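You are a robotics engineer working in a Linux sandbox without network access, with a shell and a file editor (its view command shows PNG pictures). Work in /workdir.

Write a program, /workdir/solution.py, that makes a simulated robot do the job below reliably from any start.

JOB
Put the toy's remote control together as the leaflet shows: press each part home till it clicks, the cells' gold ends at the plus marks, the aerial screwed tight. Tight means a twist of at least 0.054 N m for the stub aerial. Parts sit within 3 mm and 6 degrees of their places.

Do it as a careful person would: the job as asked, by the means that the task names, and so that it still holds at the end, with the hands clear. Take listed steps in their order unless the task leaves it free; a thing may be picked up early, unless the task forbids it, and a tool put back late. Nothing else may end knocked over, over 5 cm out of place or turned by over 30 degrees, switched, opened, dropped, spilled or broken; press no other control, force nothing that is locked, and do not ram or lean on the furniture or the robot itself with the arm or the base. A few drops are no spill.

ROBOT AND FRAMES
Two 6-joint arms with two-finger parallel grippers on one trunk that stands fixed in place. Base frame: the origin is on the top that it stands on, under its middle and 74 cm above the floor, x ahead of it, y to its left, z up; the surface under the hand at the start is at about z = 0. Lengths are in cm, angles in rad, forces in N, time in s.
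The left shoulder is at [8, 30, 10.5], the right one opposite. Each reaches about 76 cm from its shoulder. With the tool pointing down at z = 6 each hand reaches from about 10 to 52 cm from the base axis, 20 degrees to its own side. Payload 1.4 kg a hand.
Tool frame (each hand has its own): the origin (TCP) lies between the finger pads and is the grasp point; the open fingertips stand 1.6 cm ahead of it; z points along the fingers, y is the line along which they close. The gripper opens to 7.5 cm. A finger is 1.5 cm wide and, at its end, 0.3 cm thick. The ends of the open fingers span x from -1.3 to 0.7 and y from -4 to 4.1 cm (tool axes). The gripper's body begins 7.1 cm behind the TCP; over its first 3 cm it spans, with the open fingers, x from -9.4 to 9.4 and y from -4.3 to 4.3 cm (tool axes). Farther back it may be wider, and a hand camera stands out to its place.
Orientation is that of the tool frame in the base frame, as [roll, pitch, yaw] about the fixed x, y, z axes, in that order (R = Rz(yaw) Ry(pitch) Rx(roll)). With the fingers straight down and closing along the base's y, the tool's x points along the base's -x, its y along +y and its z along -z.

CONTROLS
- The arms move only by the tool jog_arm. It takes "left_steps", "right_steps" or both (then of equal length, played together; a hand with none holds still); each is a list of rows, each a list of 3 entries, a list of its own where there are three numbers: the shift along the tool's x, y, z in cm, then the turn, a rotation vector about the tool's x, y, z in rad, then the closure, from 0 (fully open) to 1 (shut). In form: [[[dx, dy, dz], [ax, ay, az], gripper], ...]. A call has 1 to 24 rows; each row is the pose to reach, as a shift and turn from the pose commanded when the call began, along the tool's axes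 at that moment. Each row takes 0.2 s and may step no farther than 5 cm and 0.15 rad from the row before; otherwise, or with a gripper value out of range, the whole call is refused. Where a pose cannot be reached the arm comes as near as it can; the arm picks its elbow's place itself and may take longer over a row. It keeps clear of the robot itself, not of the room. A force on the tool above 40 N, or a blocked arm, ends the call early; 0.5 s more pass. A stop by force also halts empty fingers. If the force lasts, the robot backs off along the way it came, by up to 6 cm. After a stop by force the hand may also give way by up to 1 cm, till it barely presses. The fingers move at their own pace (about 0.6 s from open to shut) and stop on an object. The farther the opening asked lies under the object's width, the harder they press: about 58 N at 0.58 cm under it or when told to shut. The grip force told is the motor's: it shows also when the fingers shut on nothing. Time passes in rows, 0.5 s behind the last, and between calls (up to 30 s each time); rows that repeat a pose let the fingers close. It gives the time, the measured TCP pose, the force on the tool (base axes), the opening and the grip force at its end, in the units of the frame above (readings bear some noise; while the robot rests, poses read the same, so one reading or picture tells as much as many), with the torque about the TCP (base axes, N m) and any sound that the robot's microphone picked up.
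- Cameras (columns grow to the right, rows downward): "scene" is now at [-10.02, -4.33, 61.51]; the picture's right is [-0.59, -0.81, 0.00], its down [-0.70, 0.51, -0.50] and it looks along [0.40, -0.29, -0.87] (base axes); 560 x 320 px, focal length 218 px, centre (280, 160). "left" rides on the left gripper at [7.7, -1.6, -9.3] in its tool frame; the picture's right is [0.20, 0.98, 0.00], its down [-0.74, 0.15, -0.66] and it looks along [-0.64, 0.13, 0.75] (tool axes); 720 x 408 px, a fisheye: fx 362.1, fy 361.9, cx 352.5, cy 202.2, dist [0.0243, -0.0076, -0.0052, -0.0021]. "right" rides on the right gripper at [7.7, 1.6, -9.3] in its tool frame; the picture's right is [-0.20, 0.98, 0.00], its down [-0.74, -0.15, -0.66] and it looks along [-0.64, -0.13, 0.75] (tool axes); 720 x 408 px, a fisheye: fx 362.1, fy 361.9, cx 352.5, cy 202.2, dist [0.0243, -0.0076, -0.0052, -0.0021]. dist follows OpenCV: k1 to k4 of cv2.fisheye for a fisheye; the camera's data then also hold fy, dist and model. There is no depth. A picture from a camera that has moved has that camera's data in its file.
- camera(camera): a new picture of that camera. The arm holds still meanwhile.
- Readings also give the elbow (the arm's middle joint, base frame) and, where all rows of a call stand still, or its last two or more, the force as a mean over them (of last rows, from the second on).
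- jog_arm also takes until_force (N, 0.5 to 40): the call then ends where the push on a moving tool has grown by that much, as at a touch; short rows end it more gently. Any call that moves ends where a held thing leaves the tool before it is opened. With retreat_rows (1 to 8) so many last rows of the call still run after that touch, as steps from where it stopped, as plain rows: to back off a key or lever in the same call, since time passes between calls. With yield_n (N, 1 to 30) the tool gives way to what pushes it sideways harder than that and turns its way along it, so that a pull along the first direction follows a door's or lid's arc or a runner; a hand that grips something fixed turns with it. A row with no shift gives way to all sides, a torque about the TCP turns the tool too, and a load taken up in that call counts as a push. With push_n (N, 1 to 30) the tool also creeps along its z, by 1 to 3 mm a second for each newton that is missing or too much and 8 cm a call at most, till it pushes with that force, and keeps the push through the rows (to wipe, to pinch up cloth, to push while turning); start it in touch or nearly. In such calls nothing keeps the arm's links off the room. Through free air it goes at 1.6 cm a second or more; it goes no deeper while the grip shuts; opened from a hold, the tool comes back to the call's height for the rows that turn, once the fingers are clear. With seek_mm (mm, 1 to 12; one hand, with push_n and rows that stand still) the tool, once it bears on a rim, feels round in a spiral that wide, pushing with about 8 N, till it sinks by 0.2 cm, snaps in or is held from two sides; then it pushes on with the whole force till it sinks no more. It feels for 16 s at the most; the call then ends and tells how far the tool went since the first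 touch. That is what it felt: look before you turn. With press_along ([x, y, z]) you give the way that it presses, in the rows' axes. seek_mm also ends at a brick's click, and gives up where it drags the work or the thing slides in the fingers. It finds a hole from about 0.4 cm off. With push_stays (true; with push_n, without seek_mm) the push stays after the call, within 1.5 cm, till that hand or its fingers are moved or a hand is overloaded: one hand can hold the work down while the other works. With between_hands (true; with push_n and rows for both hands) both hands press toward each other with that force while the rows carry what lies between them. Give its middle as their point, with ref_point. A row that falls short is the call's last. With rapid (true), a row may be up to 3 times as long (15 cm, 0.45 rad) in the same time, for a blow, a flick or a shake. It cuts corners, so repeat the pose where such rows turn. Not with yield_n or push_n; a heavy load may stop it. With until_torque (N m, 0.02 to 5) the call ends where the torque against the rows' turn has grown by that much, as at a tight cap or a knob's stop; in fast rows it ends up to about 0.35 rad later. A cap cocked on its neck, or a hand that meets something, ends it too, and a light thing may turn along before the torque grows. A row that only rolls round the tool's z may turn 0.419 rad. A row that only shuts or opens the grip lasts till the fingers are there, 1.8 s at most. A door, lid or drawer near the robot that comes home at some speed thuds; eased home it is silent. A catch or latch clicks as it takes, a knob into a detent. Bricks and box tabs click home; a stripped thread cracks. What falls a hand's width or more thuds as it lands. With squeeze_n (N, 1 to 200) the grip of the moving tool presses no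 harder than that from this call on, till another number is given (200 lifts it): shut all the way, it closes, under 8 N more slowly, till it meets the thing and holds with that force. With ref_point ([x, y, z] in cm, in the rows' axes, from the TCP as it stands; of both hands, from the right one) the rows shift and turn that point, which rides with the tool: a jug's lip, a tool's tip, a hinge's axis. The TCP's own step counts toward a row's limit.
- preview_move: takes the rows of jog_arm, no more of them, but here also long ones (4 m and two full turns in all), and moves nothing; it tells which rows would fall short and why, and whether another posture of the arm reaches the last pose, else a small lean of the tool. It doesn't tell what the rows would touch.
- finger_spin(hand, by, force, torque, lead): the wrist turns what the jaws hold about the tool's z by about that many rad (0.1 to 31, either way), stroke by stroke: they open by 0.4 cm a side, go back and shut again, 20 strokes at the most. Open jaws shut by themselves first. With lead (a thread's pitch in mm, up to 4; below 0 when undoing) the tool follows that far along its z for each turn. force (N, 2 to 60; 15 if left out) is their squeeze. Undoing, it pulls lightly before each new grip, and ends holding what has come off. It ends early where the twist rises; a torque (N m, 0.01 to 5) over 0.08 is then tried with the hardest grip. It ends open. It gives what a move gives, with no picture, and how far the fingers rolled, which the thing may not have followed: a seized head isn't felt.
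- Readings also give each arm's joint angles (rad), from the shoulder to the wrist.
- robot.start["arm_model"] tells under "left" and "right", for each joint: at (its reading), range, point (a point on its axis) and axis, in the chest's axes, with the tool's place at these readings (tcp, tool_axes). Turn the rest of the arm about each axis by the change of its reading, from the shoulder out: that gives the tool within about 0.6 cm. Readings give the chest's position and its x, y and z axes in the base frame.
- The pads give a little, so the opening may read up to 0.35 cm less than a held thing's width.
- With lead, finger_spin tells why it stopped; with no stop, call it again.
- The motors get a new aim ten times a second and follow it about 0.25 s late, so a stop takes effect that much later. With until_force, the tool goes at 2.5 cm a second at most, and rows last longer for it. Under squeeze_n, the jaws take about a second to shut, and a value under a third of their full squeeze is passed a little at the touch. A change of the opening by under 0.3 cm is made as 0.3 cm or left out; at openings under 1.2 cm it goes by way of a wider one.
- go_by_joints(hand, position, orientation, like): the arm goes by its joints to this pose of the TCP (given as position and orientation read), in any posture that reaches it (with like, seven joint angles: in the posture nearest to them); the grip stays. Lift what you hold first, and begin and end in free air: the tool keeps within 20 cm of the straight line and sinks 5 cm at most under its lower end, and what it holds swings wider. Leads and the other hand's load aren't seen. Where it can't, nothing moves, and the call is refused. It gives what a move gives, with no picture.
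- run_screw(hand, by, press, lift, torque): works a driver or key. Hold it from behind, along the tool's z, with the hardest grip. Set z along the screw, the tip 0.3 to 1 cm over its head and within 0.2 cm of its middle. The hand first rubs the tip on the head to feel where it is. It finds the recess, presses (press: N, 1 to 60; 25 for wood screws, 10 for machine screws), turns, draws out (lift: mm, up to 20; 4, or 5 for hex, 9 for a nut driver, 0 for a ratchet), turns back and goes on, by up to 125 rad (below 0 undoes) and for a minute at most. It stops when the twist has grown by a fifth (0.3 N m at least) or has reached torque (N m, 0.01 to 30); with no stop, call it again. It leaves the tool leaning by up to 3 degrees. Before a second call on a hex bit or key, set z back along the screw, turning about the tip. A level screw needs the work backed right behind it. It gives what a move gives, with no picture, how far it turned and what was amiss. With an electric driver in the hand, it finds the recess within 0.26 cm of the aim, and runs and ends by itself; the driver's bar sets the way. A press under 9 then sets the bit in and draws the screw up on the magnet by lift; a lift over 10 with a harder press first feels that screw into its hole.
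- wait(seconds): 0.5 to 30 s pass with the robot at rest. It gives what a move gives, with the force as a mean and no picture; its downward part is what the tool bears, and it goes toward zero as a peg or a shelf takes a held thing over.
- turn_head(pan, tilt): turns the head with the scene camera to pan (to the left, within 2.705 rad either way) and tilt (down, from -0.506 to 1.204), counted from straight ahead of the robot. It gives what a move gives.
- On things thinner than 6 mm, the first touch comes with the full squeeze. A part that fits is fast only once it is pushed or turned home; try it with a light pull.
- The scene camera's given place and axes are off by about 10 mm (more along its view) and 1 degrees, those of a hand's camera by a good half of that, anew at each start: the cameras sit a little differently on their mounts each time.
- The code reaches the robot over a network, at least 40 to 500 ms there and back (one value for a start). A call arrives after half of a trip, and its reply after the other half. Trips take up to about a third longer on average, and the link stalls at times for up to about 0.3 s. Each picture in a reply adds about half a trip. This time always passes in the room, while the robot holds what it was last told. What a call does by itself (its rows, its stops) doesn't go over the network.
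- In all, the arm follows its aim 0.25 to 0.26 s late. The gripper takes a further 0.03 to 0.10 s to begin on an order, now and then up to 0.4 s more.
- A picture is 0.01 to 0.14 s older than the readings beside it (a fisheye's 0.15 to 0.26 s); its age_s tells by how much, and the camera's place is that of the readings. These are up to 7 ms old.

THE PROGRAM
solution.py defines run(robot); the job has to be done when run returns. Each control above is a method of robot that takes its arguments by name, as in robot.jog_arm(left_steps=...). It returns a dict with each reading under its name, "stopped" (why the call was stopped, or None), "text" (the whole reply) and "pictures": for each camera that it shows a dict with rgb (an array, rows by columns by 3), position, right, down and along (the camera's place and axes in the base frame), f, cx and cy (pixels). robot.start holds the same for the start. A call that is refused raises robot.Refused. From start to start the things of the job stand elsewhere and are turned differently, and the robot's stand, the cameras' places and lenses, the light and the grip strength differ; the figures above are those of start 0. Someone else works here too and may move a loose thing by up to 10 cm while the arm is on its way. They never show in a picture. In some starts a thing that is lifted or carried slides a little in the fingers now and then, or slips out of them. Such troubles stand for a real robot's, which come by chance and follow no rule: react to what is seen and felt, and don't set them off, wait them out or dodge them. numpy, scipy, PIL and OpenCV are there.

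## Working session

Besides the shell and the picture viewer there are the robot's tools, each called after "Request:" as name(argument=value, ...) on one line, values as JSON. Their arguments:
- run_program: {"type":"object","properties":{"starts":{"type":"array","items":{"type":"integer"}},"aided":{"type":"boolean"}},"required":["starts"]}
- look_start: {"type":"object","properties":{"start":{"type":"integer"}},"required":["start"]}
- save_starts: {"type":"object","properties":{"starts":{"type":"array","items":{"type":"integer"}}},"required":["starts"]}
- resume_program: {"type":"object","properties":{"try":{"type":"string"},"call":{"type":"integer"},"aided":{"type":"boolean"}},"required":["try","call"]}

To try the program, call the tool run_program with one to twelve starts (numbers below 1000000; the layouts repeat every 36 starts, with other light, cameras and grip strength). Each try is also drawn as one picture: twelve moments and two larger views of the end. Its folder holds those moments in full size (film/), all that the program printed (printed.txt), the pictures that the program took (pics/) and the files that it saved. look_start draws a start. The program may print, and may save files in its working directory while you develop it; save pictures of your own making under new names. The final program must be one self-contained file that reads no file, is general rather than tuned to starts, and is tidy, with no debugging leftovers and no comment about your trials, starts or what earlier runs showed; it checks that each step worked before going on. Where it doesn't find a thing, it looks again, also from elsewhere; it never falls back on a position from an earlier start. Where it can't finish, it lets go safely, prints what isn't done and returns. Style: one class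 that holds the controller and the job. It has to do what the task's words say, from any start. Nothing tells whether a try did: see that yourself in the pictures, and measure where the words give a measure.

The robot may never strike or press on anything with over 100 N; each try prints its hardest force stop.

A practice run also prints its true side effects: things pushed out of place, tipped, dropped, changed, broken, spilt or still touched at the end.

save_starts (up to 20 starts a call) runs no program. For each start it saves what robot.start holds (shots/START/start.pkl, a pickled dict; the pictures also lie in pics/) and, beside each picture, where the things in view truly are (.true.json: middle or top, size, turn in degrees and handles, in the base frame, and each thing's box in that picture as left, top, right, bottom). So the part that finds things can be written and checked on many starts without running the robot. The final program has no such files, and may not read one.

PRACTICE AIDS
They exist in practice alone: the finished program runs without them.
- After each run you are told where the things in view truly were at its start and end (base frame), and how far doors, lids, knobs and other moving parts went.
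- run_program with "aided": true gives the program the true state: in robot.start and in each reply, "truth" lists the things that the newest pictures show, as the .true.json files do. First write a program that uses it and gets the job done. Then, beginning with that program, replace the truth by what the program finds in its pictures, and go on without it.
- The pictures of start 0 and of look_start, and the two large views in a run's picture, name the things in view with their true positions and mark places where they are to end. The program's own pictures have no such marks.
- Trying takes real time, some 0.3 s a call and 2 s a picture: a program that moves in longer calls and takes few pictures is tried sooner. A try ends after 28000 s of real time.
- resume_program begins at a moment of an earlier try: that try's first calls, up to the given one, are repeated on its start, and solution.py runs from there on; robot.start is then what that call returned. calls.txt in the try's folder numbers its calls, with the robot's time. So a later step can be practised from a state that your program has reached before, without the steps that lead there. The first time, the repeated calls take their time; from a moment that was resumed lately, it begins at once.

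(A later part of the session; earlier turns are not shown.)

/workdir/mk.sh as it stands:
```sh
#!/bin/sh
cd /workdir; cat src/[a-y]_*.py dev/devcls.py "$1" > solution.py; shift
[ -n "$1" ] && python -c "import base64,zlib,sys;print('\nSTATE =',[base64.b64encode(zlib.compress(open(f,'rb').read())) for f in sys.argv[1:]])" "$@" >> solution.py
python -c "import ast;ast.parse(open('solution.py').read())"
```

```bash
cd /workdir && cat src/g_plan.py src/i_find.py
```

```text
    # ------------------------------------------------------------ planning

    def awkwardness(self, arm, tools, opening, skip, lift=4.5, back=False):
        """What it costs to come to each tool pose, from above or along the fingers; infinite where that can't be done.

        Poses like those in which the present step has gone wrong cost more. The fingers may brush what lies beside a
        part that is astray.
        """
        stack = np.stack([withdrawn(tools, distance, back) for distance in (0, lift / 3, lift)])
        joints = backward(arm, stack)
        slack = leeway(arm, joints).min(0)
        costs = np.where(slack > 0.03, 4 * np.maximum(0.2 - slack, 0), np.inf)
        able = np.isfinite(costs)
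        if able.any():
            room, near, fenced = [gaps.reshape(3, -1).min(0) for gaps in self.clearance(
                arm, joints[:, able].reshape(-1, 6), opening, skip, load=False, partner=False)]
            least = -0.6 if any(t.astray for t in skip) else 0.08
            crowding = 0.5 * np.maximum(3.2 - room, 0) ** 2 + 2.5 * np.maximum(2 - fenced, 0)
            crowding += 2 * np.maximum(0.6 - near, 0) + 12 * np.maximum(-near, 0)
            costs[able] += np.where((room > 0.7) & (near > least) & (fenced > -1), crowding, np.inf)
        for hand, tool in self.shunned:
            costs += (hand == arm.hand) * np.exp(-(((tools - tool) / (0.6, 0.6, 0.6, 10)) ** 2).sum((1, 2)))
        return costs

    def pick_options(self, thing):
        """For each arm and hold: the cost of taking a thing where it lies, the opening and the tool's pose on it.

        The more often the step has gone wrong, the more of the choice is left to chance.
        """
        holds = GRASPS[thing.name]
        wide, narrow = np.minimum(holds[0].width + np.array([holds[0].spare, 0.75]), 7.5)
        support = self.support(thing, thing.pose[:2, 3])
        skip = [thing, self.rest] if support.raised else [thing]
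        styles = [(wide, 0, 0, 0), (narrow, 0, 0, 0.4), (narrow, 0.7, 0, 3), (narrow, -0.7, 0, 3)]
        if thing.astray:
            styles += [(narrow, slant, lift, 0.5 + 3 * lift) for slant in (0, 0.3, -0.3) for lift in (0, 0.2)]
        costs, openings, approaches = [], [], []
        for opening, slant, lift, extra in styles:
            sink = 0.1 * (thing.name == "cell" and not support.firm)
            tools = shifted(np.array([slanted(hold, slant, opening) for hold in holds]), (lift - sink) * EZ)
            extra = extra + self.random.uniform(0, 0.6 * len(self.shunned), len(tools))
            costs.append([self.awkwardness(arm, thing.pose @ tools, opening, skip, thing.kind.lift, not support.raised)
                          + extra for arm in self.arms.values()])
            openings.append(opening)
            approaches.append(tools)
        best = np.argmin(costs, 0)
        return Rec(costs=np.min(costs, 0) + [hold.cost for hold in holds],
                   openings=np.array(openings)[best] + [hold.width - holds[0].width for hold in holds],
                   approaches=np.array(approaches)[best, np.arange(len(holds))])

    def place_costs(self, thing, goals, skip=(), suits=None):
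        """For each goal, arm and hold: the cost of setting a thing there; suits rates the tool poses for an arm."""
        holds = GRASPS[thing.name]
        tools = (np.asarray(goals)[:, None] @ np.array([hold.tool for hold in holds])).reshape(-1, 4, 4)
        costs = []
        for arm in self.arms.values():
            extra = suits(arm, tools) if suits else np.zeros(len(tools))
            able = np.isfinite(extra)
            extra[able] += self.awkwardness(arm, tools[able], holds[0].width + 0.6, [thing, *skip])
            costs.append(extra.reshape(len(goals), -1))
        return np.stack(costs, 1)

    def plan(self, thing, picks, places):
        """The cheapest way to take a thing straight to one of the goals that the costs of places are for."""
        totals = picks.costs + places
        goal, arm, hold = np.unravel_index(totals.argmin(), totals.shape)
        return Rec(arm=self.arms[HANDS[arm]], hold=GRASPS[thing.name][hold], goal=goal, cost=totals.min(),
                   pick=(arm, hold), opening=picks.openings[arm, hold], approach=picks.approaches[arm, hold])

    def allowed(self, thing, plan):
        """Close to the robot itself, asks it whether the arm may come to the planned hold."""
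        arm, back = plan.arm, not self.support(thing, thing.pose[:2, 3]).raised
        joints = backward(arm, np.array([withdrawn(thing.pose @ plan.approach, distance, back)
                                         for distance in (thing.kind.lift, 2.2, -0.2)]))
        if self.clearance(arm, joints, plan.opening)[2].min() > 4:
            return True
        self.set_opening(arm, plan.opening)
        self.make_room(arm, np.linspace(self.joints(arm), joints[0], 4))
        path = self.way(arm, joints[0])
        if path is None:
            return False
        poses = forward(arm, np.vstack([path[np.linspace(0, len(path) - 1, 16).astype(int)], joints[1:]]) - arm.bias)
        reply = self.call("preview_move", **self.steps(arm, [offset(poses[0], row) for row in poses[1:]]))
        return "every row is in reach" in reply["text"]

    def free_spots(self, thing, near=(24, 0), margin=2.5):
        """Spots on the bare table, the best first, each as the poses in which the thing has room there."""
        grid = lattice(np.eye(3), (14, 44, 0), (7, 22, 0)) + (26, 0, 0)
        poses = np.array([[flat(x, y, thing.kind.stand, yaw) for yaw in ROUND] for x, y, _ in grid])
        body = lattice(np.eye(3), (thing.kind.high - thing.kind.low) / 2, (4, 1, 0)) + thing.kind.middle
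        points = carry_all(poses, body) * (1, 1, 0)
        gaps = box_gaps([column(*box) for box in self.boxes([thing]) + self.room + self.stand], points).min(-1)
        costs = np.linalg.norm(grid[:, :2] - near, axis=1) + 2 * np.maximum(margin + 3 - gaps.max(1), 0)
        return [poses[k][gaps[k] > margin] for k in np.argsort(costs) if gaps[k].max() > margin]

    def relay(self, thing, picks, onward):
        """The best plan for setting a thing down where a hand can take it on; onward are the costs from there."""
        plans, tried = [], []
        for poses in self.free_spots(thing):
            if len(tried) == 14 or plans and plans[0].cost < 0.4 * len(tried) + 2 + picks.costs.min():
                break
            if all(np.linalg.norm(poses[0][:2, 3] - spot) > 5 for spot in tried):
                tried.append(poses[0][:2, 3])
                there = self.place_costs(thing, poses)
                further = (there + onward + [hold.cost for hold in GRASPS[thing.name]]).min((1, 2))
                plan = self.plan(thing, picks, there + np.minimum(further, 20)[:, None, None])
                plan.spot = poses[plan.goal]
                plans = sorted(plans + [plan], key=lambda p: p.cost)
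        if not plans or not np.isfinite(plans[0].cost):
            raise RuntimeError(f"no hand can take the {thing.name}")
        return plans[0]

    def choose(self, thing, places, patience):
        """The plan for the next pick: straight to a goal, or else to a spot on the table."""
        picks = self.pick_options(thing)
        for _ in range(25):
            plan = self.plan(thing, picks, places)
            plan.spot = None
            if plan.cost >= places.min() + patience or not self.support(thing, thing.pose[:2, 3]).firm:
                plan = self.relay(thing, picks, places.min(0))
            self.trace("plan", (thing.name, plan.arm.hand, plan.cost, places.min(), None if plan.spot is None else plan.spot[:2, 3]))
            if self.allowed(thing, plan):
                return plan
            picks.costs[plan.pick] = np.inf
        raise RuntimeError(f"no hand may take the {thing.name}")

    def fetch(self, thing, goals, skip=(), suits=None, extra=0.0):
        """Takes a thing so that it can be brought to one of the goals, by way of the table if need be."""
        name, places = thing.name, self.place_costs(thing, goals, skip, suits) + np.reshape(extra, (-1, 1, 1))
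        if not np.isfinite(places.min()):
            raise RuntimeError(f"no hand reaches the place for the {name}")
        for patience in (2.5, 5, 50, 50):
            plan = self.choose(thing, places, patience)
            self.pick(thing, plan)
            if plan.spot is None:
                return plan
            self.set_down(plan.arm, plan.spot)
            self.find(thing)
            if thing.name != name:
                break
        raise RuntimeError(f"the {name} can't be taken to its place")

    # ------------------------------------------------------------ finding things

    def photograph_room(self):
        shots = []
        for pan in (0, 0.8, -0.8):
            self.call("turn_head", pan=pan, tilt=1.05)
            picture = self.call("camera", camera="scene")["pictures"]["scene"]
            shots.append(develop(picture, table_colour(picture), camera_of(picture)))
            shots[-1].hidden = self.blocked(shots[-1], [])
        return shots

    def calibrate_head(self, shots):
        """Corrects the place of the head's camera by the things that the hands have found."""
        middle = flat(25, 0)
        solids = sum([moved(inverse(middle) @ t.pose, t.kind.solids) for t in self.things if t.pose is not None], [])
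        given = inverse(shots[0].camera) @ middle
        shifts, prior = lattice(np.eye(3), (4, 4, 0), (8, 8, 0)), belief(given, [2, 2, 1.5, 0.02, 0.02, 0.02])
        _, guess = search(shots[0], solids, [NAVY, ORANGE, PALE], given, shifts, count=3000)
        fitted = fit([(shots[0], solids, [])], guess, prior, (5, 4, 3, 2, 1.5)).pose
        for shot in shots:
            shot.camera = shot.camera @ given @ inverse(fitted)

    def map_room(self, shots):
        """Finds the leaflet and the table's edges; walls stand at two of these and a neighbour's table at a third."""
        views = np.array([ground_view(shot) for shot in shots])
        bare = views.sum(0) / np.maximum((views != 0).sum(0), 1)
        table, (depth, width) = table_frame(bare)
        inside = (abs(carry(inverse(table), GROUND)[..., :2]) < (depth, width)).all(-1)
        leaflet = leaflet_frame(bare * inside, yaw_of(table))
        self.room = [*leaflet_boxes(leaflet),
                     (table, (depth, -200, -9), (200, 200, 99)), (table, (-200, -200, -9), (200, -width, 99)),
                     (table, (-200, width + 5, -9), (200, 200, 28)), (table, (-200, width, -9), (200, 200, -1)),
                     (table, (-200, -200, -9), (-depth, 200, -1))]

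    def allow_for(self, part):
        """Lets the hand come closer to the leaflet, if the part lies at its foot and the step has gone wrong."""
        foot = self.room[0][0]
        x, y, _ = carry(inverse(foot), part.pose[:3, 3])
        self.room[:2] = leaflet_boxes(foot, x + 2.4 if self.shunned and -3 < x < 2 and abs(y) < 24 else None)

    def nearest_arms(self, point):
        return sorted(self.arms.values(), key=lambda arm: np.linalg.norm(arm.points[0, :2] - point[:2]))

    def scan(self, shot, wanted):
        """Takes from a picture the large things that are known already, and the wanted ones that it shows."""
        view = inverse(shot.camera)
        for thing in self.things:
            if thing.pose is None or thing.holder or thing.seated is not None:
                continue
            middle = carry(view, thing.pose[:3, 3])
            in_view = np.linalg.norm(middle) < 50 and look_up(shot, project(shot.lens, middle))[2]
            if in_view and (thing.name in LARGE or any(t.name == thing.name for t in wanted)):
                self.locate(shot, thing, 3.0)
        for thing in wanted:
            if thing.pose is None:
                self.locate(shot, thing, anywhere=True)

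    def all_found(self, wanted):
        """Once each of the things seems to be found, takes a closer look at the doubtful ones."""
        if all(thing.pose is not None for thing in wanted):
            for thing in wanted:
                if thing.pose is not None and thing.trust < SURE and self.tuned():
                    self.inspect(thing)
        return all(thing.pose is not None for thing in wanted)

    def search_table(self, wanted, rounds=3):
        """Looks over the table with the hands' cameras, bit by bit; tells whether the wanted things were found."""
        reach = np.min([np.linalg.norm(GROUND - arm.points[0] * (1, 1, 0), axis=2) for arm in self.arms.values()], 0)
        worth = np.exp(-(((GROUND - (25, -5, 0)) / (30, 55, 1)) ** 2).sum(2))
        worth *= self.may_lie(GROUND) & (reach > 7) & (reach < 56)
        for distance, heading in ((33, 0.0), (27, 0.9), (23, -0.9))[:rounds]:
            unseen = worth * self.random.uniform(0.8, 1.2, worth.shape)
            heading += self.random.uniform(-0.5, 0.5) * min(len(self.shunned), 2)
            for _ in range(32):
                if self.all_found(wanted):
                    return True
                density = cv2.GaussianBlur(unseen, (0, 0), 5) * (unseen > 0)
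                if density.max() < 0.04:
                    break
                point = GROUND.reshape(-1, 3)[density.argmax()]
                unseen[np.linalg.norm(GROUND - point, axis=2) < 5] = 0
                arm = self.nearest_arms(point)[0]
                if self.aim(arm, point, distance=distance, heading=heading):
                    shot = self.snap(arm)
                    self.scan(shot, wanted)
                    shot.hidden |= self.blocked(shot, self.room[:2])
                    close = np.linalg.norm(GROUND - shot.camera[:3, 3], axis=2) < distance + 11
                    clear = close & (ground_view(shot) != 0)
                    unseen[cv2.erode(clear.astype(np.uint8), np.ones((5, 5), np.uint8)) > 0] = 0
        return self.all_found(wanted)

    def tumble(self, thing):
        """Allows that a part lies in another way than it did."""
        if thing.place is not None:
            thing.seated, thing.tumbled, thing.trust = None, True, 0.0

    def inspect(self, thing):
        """Looks at a thing from close by, if need be from several sides; unless it shows there, its pose is forgotten.

        Where no camera gets near, a good earlier sighting will do for the first try.
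        """
        near, far = self.nearest_arms(thing.pose[:2, 3])
        sightings, believed = 0, thing.trust > SURE and not self.shunned
        for arm, view in ((near, {}), (near, dict(distance=28, heading=1.0)), (far, dict(distance=26)),
                          (near, dict(distance=28, heading=-1.0)), (near, dict(distance=22, heading=0.5))):
            if not self.aim(arm, carry(thing.pose, (0, 0, 0.5)), **view):
                continue
            believed = False
            if self.locate(self.snap(arm), thing, 3.0, 0.3, anywhere=True):
                sightings += 1
                if thing.trust > SURE or sightings == 3:
                    thing.tumbled = False
                    return True
            elif not sightings:
                self.tumble(thing)
        if not believed:
            thing.pose = thing.group = None
        return believed

    def find(self, thing):
        """Looks at a thing where it was last seen; if it isn't there, searches the whole table."""
        for _ in range(2):
            if (thing.pose is not None or self.search_table([thing])) and self.inspect(thing):
                return
        raise RuntimeError(f"the {thing.name} is lost")

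    def tuned(self):
        return not any(arm.caution for arm in self.arms.values())

    def tune(self, arm):
        """Looks at a large thing from several postures, which tells how far the joints' readings are off."""
        def unhandy(thing):
            return abs(np.linalg.norm(thing.pose[:2, 3] - arm.points[0, :2]) - 28) + 8 * (thing is self.rest)

        sightings = 0
        for thing in sorted(self.things[:len(LARGE)], key=unhandy):
            for heading, lean, distance in ((0, (0, 0.1), 27), (1.3, (0.3, 0.3), 27), (-1.3, (-0.3, -0.1), 27),
                                            (0, (0, 0.5), 30), (0.4, (0, -0.1), 25)):
                if self.aim(arm, carry(thing.pose, (0, 0, 0.5)), distance=distance, heading=heading, lean=lean):
                    sightings += self.locate(self.snap(arm), thing, 3.0, 0.3, anywhere=True) is not None
            if sightings >= 4:
                arm.caution = 0.0
                return
        raise RuntimeError(f"the {arm.hand} hand's camera shows too little")

    def survey(self):
        """Maps the room and finds the large things, by which the cameras and the arms are calibrated."""
        shots = self.photograph_room()
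        self.map_room(shots)
        for arm in self.arms.values():
            self.rise(arm, 16 - self.tool(arm)[2, 3])
        if not self.search_table(self.things[:len(LARGE)]):
            raise RuntimeError("the case, the covers and the parts rest are not all found")
        for arm in self.arms.values():
            if arm.caution:
                self.tune(arm)
        self.calibrate_head(shots)
        self.map_room(shots)

    def take_stock(self):
        """Finds the small parts, so as to keep clear of them. One that stays hidden is sought when its turn comes."""
        self.search_table(self.things, 2)
        for thing in self.things:
            if thing.pose is None and thing.name == "aerial":
                self.find(thing)
            elif thing.pose is not None and thing.trust < SURE:
                self.inspect(thing)
```

```bash
cd /workdir && awk '/^STEP 4/{f=1} /^STEP 5/{f=0} f' runs/097_start303/log.txt | tail -22 | cut -c1-330; for d in runs/*_start*; do s=${d##*start}; if [ $((10#$s % 36)) = 15 ] && [ -f $d/log.txt ]; then echo "$d $(awk '/^STEP 4/{f=1} /^STEP 5/{f=0} f&&/plan c/{n++} f&&/TROUBLE/{t++} END{print n, t}' $d/log.txt) $(grep -m1 -A1 '^STEP 4' $d/log.txt | tail -1 | cut -c1-90)"; fi; done; echo; for d in runs/0[89]*_start*; do [ -f $d/log.txt ] && n=$(grep -c "would fall short" $d/log.txt) && [ $n -gt 3 ] && echo "$d $n $(grep -B1 'would fall short' $d/log.txt | grep -o "('[a-z ]*'" | sort | uniq -c | tr '\n' ' ')"; done; cat src/e_motion.py | sed -n '/def clearance/,/def make_room/p'
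```

```text
   plan c179 ('case', 'right', (11.945081145096667), (8.38549646723512e-05), ([24.,  0.]))
   !! c181 None ["right hand would fall short: row 15, 16, 17 (row 15: the arm would meet the robot's body; short by 0.2 cm and 0.07 rad; no clear posture reaches the last pose from here)"]
   plan c181 ('case', 'right', (12.101860599872886), (8.38549646723512e-05), ([24.,  0.]))
   !! c183 None ['every row is in reach']
 loc 186 r case q0.92 s0.75 n1178 [4.84, -13.46, 0.39, 0.37, 0.88, -26.09] e0.3 0.4s
 loc 188 r case q0.87 s0.74 n1328 [4.76, -13.43, 0.39, 0.47, 1.08, -26.11] e0.4 0.3s
   touch c190 -2.54 0.05 0.49 -173.83 11.28 1.48 F 0.8 -1.3 2.8 o 6.99
   floor c190 -0.021544162178520843
   grip c193 6.16 53.0 [-0.5, 0.1, 4.3]
   hold c193 [-0.01, -0.07, -0.09] [-6.0, 0.0, -0.2]
   touch c201 11.51 20.53 0.25 0.35 1.01 176.06 F 0.7 -0.2 3.2 o 6.16
 loc 206 r case q0.86 s0.78 n1256 [23.95, -0.07, 0.35, -0.44, -0.42, 149.89] e0.3 0.2s
   plan c206 ('case', 'right', (0.1446852253508155), (8.38549646723512e-05), None)
 loc 209 r case q0.87 s0.72 n1347 [24.12, -0.08, 0.41, -0.44, -0.09, 149.86] e0.2 0.2s
 loc 214 r case q0.81 s0.66 n1496 [24.17, -0.02, 0.38, -0.55, -0.2, 149.72] e0.3 0.2s
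   touch c217 0.06 0.1 -0.07 -179.88 -0.06 179.97 F -0.4 -0.1 2.4 o 7.33
   floor c217 -0.12036268223212221
   grip c223 6.12 52.8 [-0.6, 0.3, 0.3]
   hold c223 [-0.09, -0.01, 0.16] [-0.1, 0.2, 0.0]
   touch c229 0.2 0.09 -0.04 -0.66 0.07 -179.97 F 1.8 -0.1 2.3 o 6.12
 loc 235 l case q0.87 s0.71 n1457 [23.75, -0.41, 0.34, -1.04, -0.1, -30.73] e0.2 0.4s
DONE settle_case calls 163 cpu 69 t 420 
runs/045_start123   
runs/049_start159 12   loc 52 r case q0.82 s0.69 n1393 [4.51, -13.8, 0.44, -0.46, 0.23, -25.87] e0.4 0.5s
runs/078_start195 14   loc 112 r case q0.92 s0.72 n1276 [4.59, -13.59, 0.49, -0.65, 0.93, -25.73] e0.4 0.3s
runs/082_start231 16 1  loc 44 r case q0.94 s0.73 n1401 [4.43, -13.92, 0.55, -0.09, 0.61, -25.53] e0.5 0.4s
runs/089_start267 88 5  loc 79 r case q0.78 s0.71 n1503 [4.6, -13.81, 0.46, -0.75, 0.77, -25.49] e0.3 0.5s
runs/097_start303 50 2  loc 74 r case q0.87 s0.66 n1529 [4.66, -13.78, 0.5, -0.79, 0.8, -25.77] e0.2 0.4s

runs/082_start231 13      13 ('case' 
runs/089_start267 86      86 ('case' 
runs/097_start303 48      48 ('case' 
    def clearance(self, arm, joints, opening=None, skip=(), load=True, partner=True):
        """Three gaps for each posture: of the whole arm from the room, of the fingers and load from the parts, and of
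        the hand from the fences that the robot keeps around itself, which go by the joints' readings."""
        if len(joints) > 200:
            return np.hstack([self.clearance(arm, half, opening, skip, load, partner)
                              for half in np.array_split(joints, 2)])
        opening = self.opening(arm) if opening is None else opening
        joints = np.where(np.isnan(joints), arm.home, joints)
        centres, radii = self.balls(arm, joints, opening)
        body, tips = hand_balls(arm.hand, opening)
        gripper = np.vstack([body[4:], tips[::3]])
        as_read = carry_all(forward(arm, joints - arm.bias), gripper[:, :3]) - arm.shift
        fenced = (box_gaps(self.fences, as_read) - gripper[:, 3]).min(1)
        if load and arm.held is not None:
            part = arm.held.kind
            grid = lattice(np.eye(3), (part.high - part.low) / 2, (4, 1, 1)) + part.middle
            tips = np.vstack([tips, np.c_[carry(arm.held.in_tool, grid), np.zeros(len(grid))]])
        ends = carry_all(forward(arm, joints), tips[:, :3])
        boxes = self.boxes(skip) + self.stand
        moving, sizes = np.concatenate([centres, ends], 1), np.r_[radii, tips[:, 3]]
        hand, upper = len(arm.radii), np.flatnonzero(arm.links < 2)
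        gaps = [(box_gaps(self.room, moving) - sizes).min(1) - arm.caution,
                (np.minimum(box_gaps(boxes, centres[:, 3:]), centres[:, 3:, 2]) - radii[3:]).min(1),
                ball_gaps(moving[:, hand:], sizes[hand:], centres[:, upper], radii[upper]) + 0.3,
                (centres[:, hand - 1, :2] - arm.points[0, :2]) @ (1, 1j) * np.exp(-1j * joints[:, 0]) - 6]
        other = self.other(arm)
        others, other_radii = self.balls(other, self.joints(other))
        if partner:
            other_tips = hand_balls(other.hand, self.opening(other))[1][::3]
            others = np.vstack([others, carry(self.tool(other), other_tips[:, :3])])
            gaps.append(ball_gaps(moving, sizes, others, np.r_[other_radii, other_tips[:, 3]]) - 2.5 - other.caution)
        else:
            gaps.append(ball_gaps(moving, sizes, other.points[1] + np.outer((-1.5, 4, 9), EZ), np.full(3, 7.5)))
        near = (np.minimum(box_gaps(boxes, ends), ends[..., 2] + (len(skip) > 0) * 9) - tips[:, 3]).min(1)
        return np.real(gaps).min(0), near - arm.caution, np.minimum(fenced, gaps[2])

    # ------------------------------------------------------------ moving

    def call(self, control, **arguments):
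        try:
            reply = getattr(self.robot, control)(**arguments)
        except self.robot.Refused as refusal:
            raise RuntimeError(f"{control} was refused: {refusal}") from None
        if "left_position" in reply:
            self.reading = reply
        clicks = reply["text"].count("snap") + reply["text"].count("click")
        self.clicked |= clicks > 0
        self.latched += clicks - reply["text"].count("pop")
        return reply

    def steps(self, arm, rows):
        return {arm.hand + "_steps": [[row[:3].tolist(), row[3:].tolist(), arm.closure] for row in rows]}

    def empty(self, arm):
        return self.opening(arm) < arm.span / 2

    def jog(self, arm, rows, must_reach=False, **options):
        """Plays rows of twists along the tool's axes; tells whether they ran to their end."""
        reply = self.call("jog_arm", **self.steps(arm, rows), **options)
        self.busy, short, lost = arm, "out of reach" in reply["text"], "left the tool" in str(reply["stopped"])
        for hand in self.arms.values():
            if hand.held is not None and hand.closure == 1 and (lost or self.empty(hand)):
                raise RuntimeError(f"the {hand.held.name} has slipped out")
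        if short and must_reach:
            raise RuntimeError("a pose is out of reach")
        return not (short or reply["stopped"])

    def play(self, arm, path, stride=3.5, **options):
        """Follows a dense path of true joint angles that begins where the arm is."""
        poses = forward(arm, path - arm.bias)
        start, rows = poses[0], paced(poses, stride)
        while rows:
            if not self.jog(arm, [offset(start, row) for row in rows[:24]], **options):
                return False
            start, rows = rows[:24][-1], rows[24:]
        return True

    def move(self, arm, goal, stride=2.0, within=0.25, **options):
        """Moves the tool straight to a pose and corrects what the readings show it has missed."""
        for _ in range(4):
            miss = offset(self.tool(arm), goal)
            count = int(max(np.linalg.norm(miss[:3]), 20 * np.linalg.norm(miss[3:]))) + 1
            path = backward(arm, glide(self.tool(arm), goal, count))
            if leeway(arm, path).min() < -0.01:
                raise RuntimeError("a pose is out of reach")
            if not self.play(arm, np.vstack([self.joints(arm), path]), stride, **options):
                return False
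            miss = offset(self.tool(arm), goal)
            if np.linalg.norm(miss[:3]) < within and np.linalg.norm(miss[3:]) < 0.03:
                break
        return True

    def rise(self, arm, height, back=False):
        """Lifts the tool or draws it back by up to that much, as far as the arm reaches."""
        for _ in range(2):
            start = self.tool(arm)
            lifts = glide(start, within_reach(arm, withdrawn(start, height, back)), 12)
            count = int(np.cumprod(leeway(arm, backward(arm, lifts)) > 0).sum())
            if not count or self.move(arm, lifts[count - 1], within=0.6):
                return

    def route(self, arm, goal, margin):
        """A joint path to the goal that keeps clear, found among the arm's latest postures and random ones.

        For each bearing of the arm the postures with the most room are kept, since these lead through narrows.
        """
        start = self.joints(arm)
        at_ends = self.clearance(arm, np.array([start, goal]))
        needs = [min(gaps.min() - 0.3, most) for gaps, most in zip(at_ends, margin)]

        def spare(postures):
            return np.min(np.transpose(self.clearance(arm, postures)) - needs, 1)

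        def between(a, b):
            return np.linspace(a, b, int(np.max(abs(b - a) * (25, 25, 20, 12, 12, 8))) + 3)

        if spare(between(start, goal)).min() >= 0:
            return between(start, goal)
        shares = np.clip(self.random.uniform(-0.3, 1.3, (2500, 1)), 0, 1)
        scatter = self.random.normal(size=(2500, 6)) * self.random.uniform(0.1, 1, (2500, 1))
        nodes = start + shares * (goal - start) + scatter * (0.4, 0.5, 0.5, 0.4, 0.2, 0.6)
        nodes = np.vstack(arm.trail + [nodes[(leeway(arm, nodes) > 0.04) & (nodes[:, 2] > 0.7)]])
        gaps = spare(nodes)
        nodes, gaps, bearings = nodes[gaps >= 0], gaps[gaps >= 0], np.round(nodes[gaps >= 0, 0] / 0.15)
        ranks = ((bearings[:, None] == bearings) & (gaps[:, None] < gaps)).sum(1)
        nodes = np.vstack([start, goal, nodes[(ranks < 3) | (np.arange(len(nodes)) < 45)]])
        costs = np.linalg.norm((nodes[:, None] - nodes) * (1, 1, 1, 0.6, 0.6, 0.3), axis=2) + 0.1
        checked = {}
        for _ in range(400):
            before = dijkstra(costs, indices=1, return_predecessors=True)[1]
            if before[0] < 0:
                break
            legs = [(0, before[0])]
            while legs[-1][1] != 1:
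                legs.append((legs[-1][1], before[legs[-1][1]]))
            for a, b in legs:
                if (a, b) not in checked:
                    checked[a, b] = spare(between(nodes[a], nodes[b])).min() >= 0
                if not checked[a, b]:
                    costs[a, b] = costs[b, a] = 0
                    break
            else:
                return np.vstack([between(nodes[a], nodes[b]) for a, b in legs])
        return None

    def way(self, arm, goal):
        path = self.route(arm, goal, (3.0, 2.5, 3.2))
        return self.route(arm, goal, (1.2, 1.0, 1.5)) if path is None else path

    def go(self, arm, goal):
        """Takes the arm through free air to true joint angles."""
        for _ in range(3):
            path = self.way(arm, goal)
            if path is not None and self.play(arm, path):
                arm.trail = (list(path[::-4]) + arm.trail)[:20]
                return
            self.rise(arm, 2)
        raise RuntimeError(f"the {arm.hand} arm finds no way")

    def make_room(self, arm, postures):
```

```bash
cd /workdir && sed -n 1,30p solution.py; grep -n "#" solution.py | grep -v -- "-------" | cut -c1-150; grep -n "print(" solution.py | cut -c1-150; sed -n '/^class Assembler/,/def clearance/p' solution.py | head -60
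```

```text
"""Assembles the toy's remote control with two arms and their cameras.

Lengths are in cm and angles in rad. Poses are 4 x 4 matrices. Every part has a
solid model whose edges are fitted to the hand cameras' pictures; the part in the
fingers is steered to its seat by what one picture shows of both.
"""
from types import SimpleNamespace as Rec

import cv2
import numpy as np
from scipy.ndimage import distance_transform_edt
from scipy.sparse.csgraph import dijkstra
from scipy.spatial import ConvexHull
from scipy.spatial.transform import Rotation

PI = np.pi
EX, EY, EZ = np.eye(3)
DOWN = np.diag([-1.0, 1.0, -1.0])


# ---------------------------------------------------------------- rigid motions

def unit(v):
    v = np.asarray(v, float)
    return v / (np.linalg.norm(v, axis=-1, keepdims=True) + 1e-12)


def wrap(angle, period=2 * PI):
    return (angle + period / 2) % period - period / 2

235:# Each colour against the table's: brightness, red over green, blue over green (as logs), spread of the hue.
445:# The patch of a part's underside in which its bores lie, and how much darker than the rest they are at the least.
724:STIFFNESS = np.array([8000, 8000, 8000, 1000, 1000, 1000])  # N cm per rad
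725:OFFSETS = np.array([0.011, 0.009, 0.011, 0.052, 0.033, 0.04])  # how far the joints' readings tend to be off
2468:            print("A part has come loose and does not click home again.")
2534:        print(f"The hands are not clear because {last}.")
2549:            print(f"Stopped because {trouble}. Not done: " + ", ".join(place.name for place in PLACES[done:]))
class Assembler:
    """Drives the two arms and does the job. A step that goes wrong raises RuntimeError."""

    def __init__(self, robot):
        self.robot = robot
        self.reading = robot.start
        self.random = np.random.default_rng(1)
        self.arms = {}
        for hand in HANDS:
            arm = self.arms[hand] = arm_of(robot.start["arm_model"][hand], np.array(robot.start["chest position"]))
            arm.hand, arm.closure, arm.held, arm.span, arm.caution, arm.trail = hand, 0.0, None, 0.0, 3.0, []
        self.things = [new_thing(name) for name in LARGE + SMALL]
        self.case, self.rest, self.face = self.things[:3]
        self.sightings, self.groups, self.plus = [], 0, np.zeros(2)
        self.clicked, self.latched = False, 0
        self.shunned, self.busy, self.station, self.thread = [], self.arms["right"], None, None
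        self.stand = [(flat(-2, 0), (-5, -5, 0), (5, 5, 2.5)), (flat(-2, 0), (-5, -4.2, 0), (4.2, 4.2, 70))]
        self.fences = [(flat(*arm.points[0, :2]), (-3.3, -10, 0), (3.3, 10, 6.4)) for arm in self.arms.values()]
        self.fences += [(T, np.add(low, 0.8), np.subtract(high, 0.8)) for T, low, high in self.stand]
        self.stand += [(flat(*arm.points[0, :2]), (-3.3, -width, 0), (3.3, width, height))
                       for arm in self.arms.values() for width, height in ((10, 0.35), (3.3, 5))]
        self.room = []

    # ------------------------------------------------------------ where the arms are

    def other(self, arm):
        return self.arms[HANDS[1 - HANDS.index(arm.hand)]]

    def joints(self, arm):
        """The true joint angles as far as they are known: the readings and the fitted offsets."""
        return backward(arm, shifted(tool_of(self.reading, arm.hand), arm.shift)) + arm.bias

    def tool(self, arm):
        return forward(arm, self.joints(arm))

    def opening(self, arm):
        return self.reading[arm.hand + "_opening"]

    def remote(self):
        """The case and what has been fitted to it."""
        return [self.case] + [t for t in self.things if t.seated is not None]

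    def boxes(self, skip=()):
        """Boxes around the things that lie about; till the aerial is found, it may stand anywhere.

        While a part is astray, each solid of the remote has a box of its own.
        """
        boxes, fine = [], any(t.astray for t in self.things)
        for t in self.things:
            if t.pose is not None and t.holder is None and not any(t is s for s in skip):
                apart = fine and (t is self.case or t.seated is not None)
                extents = [bounds([s]) for s in t.kind.solids] if apart else [(t.kind.low, t.kind.high)]
                boxes += [(t.pose, *extent) for extent in extents]
        unknown = any(t.name == "aerial" and t.pose is None for t in self.things)
        return boxes + [(flat(0, 0), (-99, -99, -9), (99, 99, 7))] * unknown

    def may_lie(self, spots):
        """Tells for each spot whether it is on the table and not taken up by the robot or the leaflet."""
        below = spots * (1, 1, 0) - 5 * EZ
        return (box_gaps(self.room, below) > -2) & (box_gaps([column(*box) for box in self.stand], below) > 0)
```

```bash
cd /workdir && ./mk.sh dev/none.py
```

```text
(no output)
```

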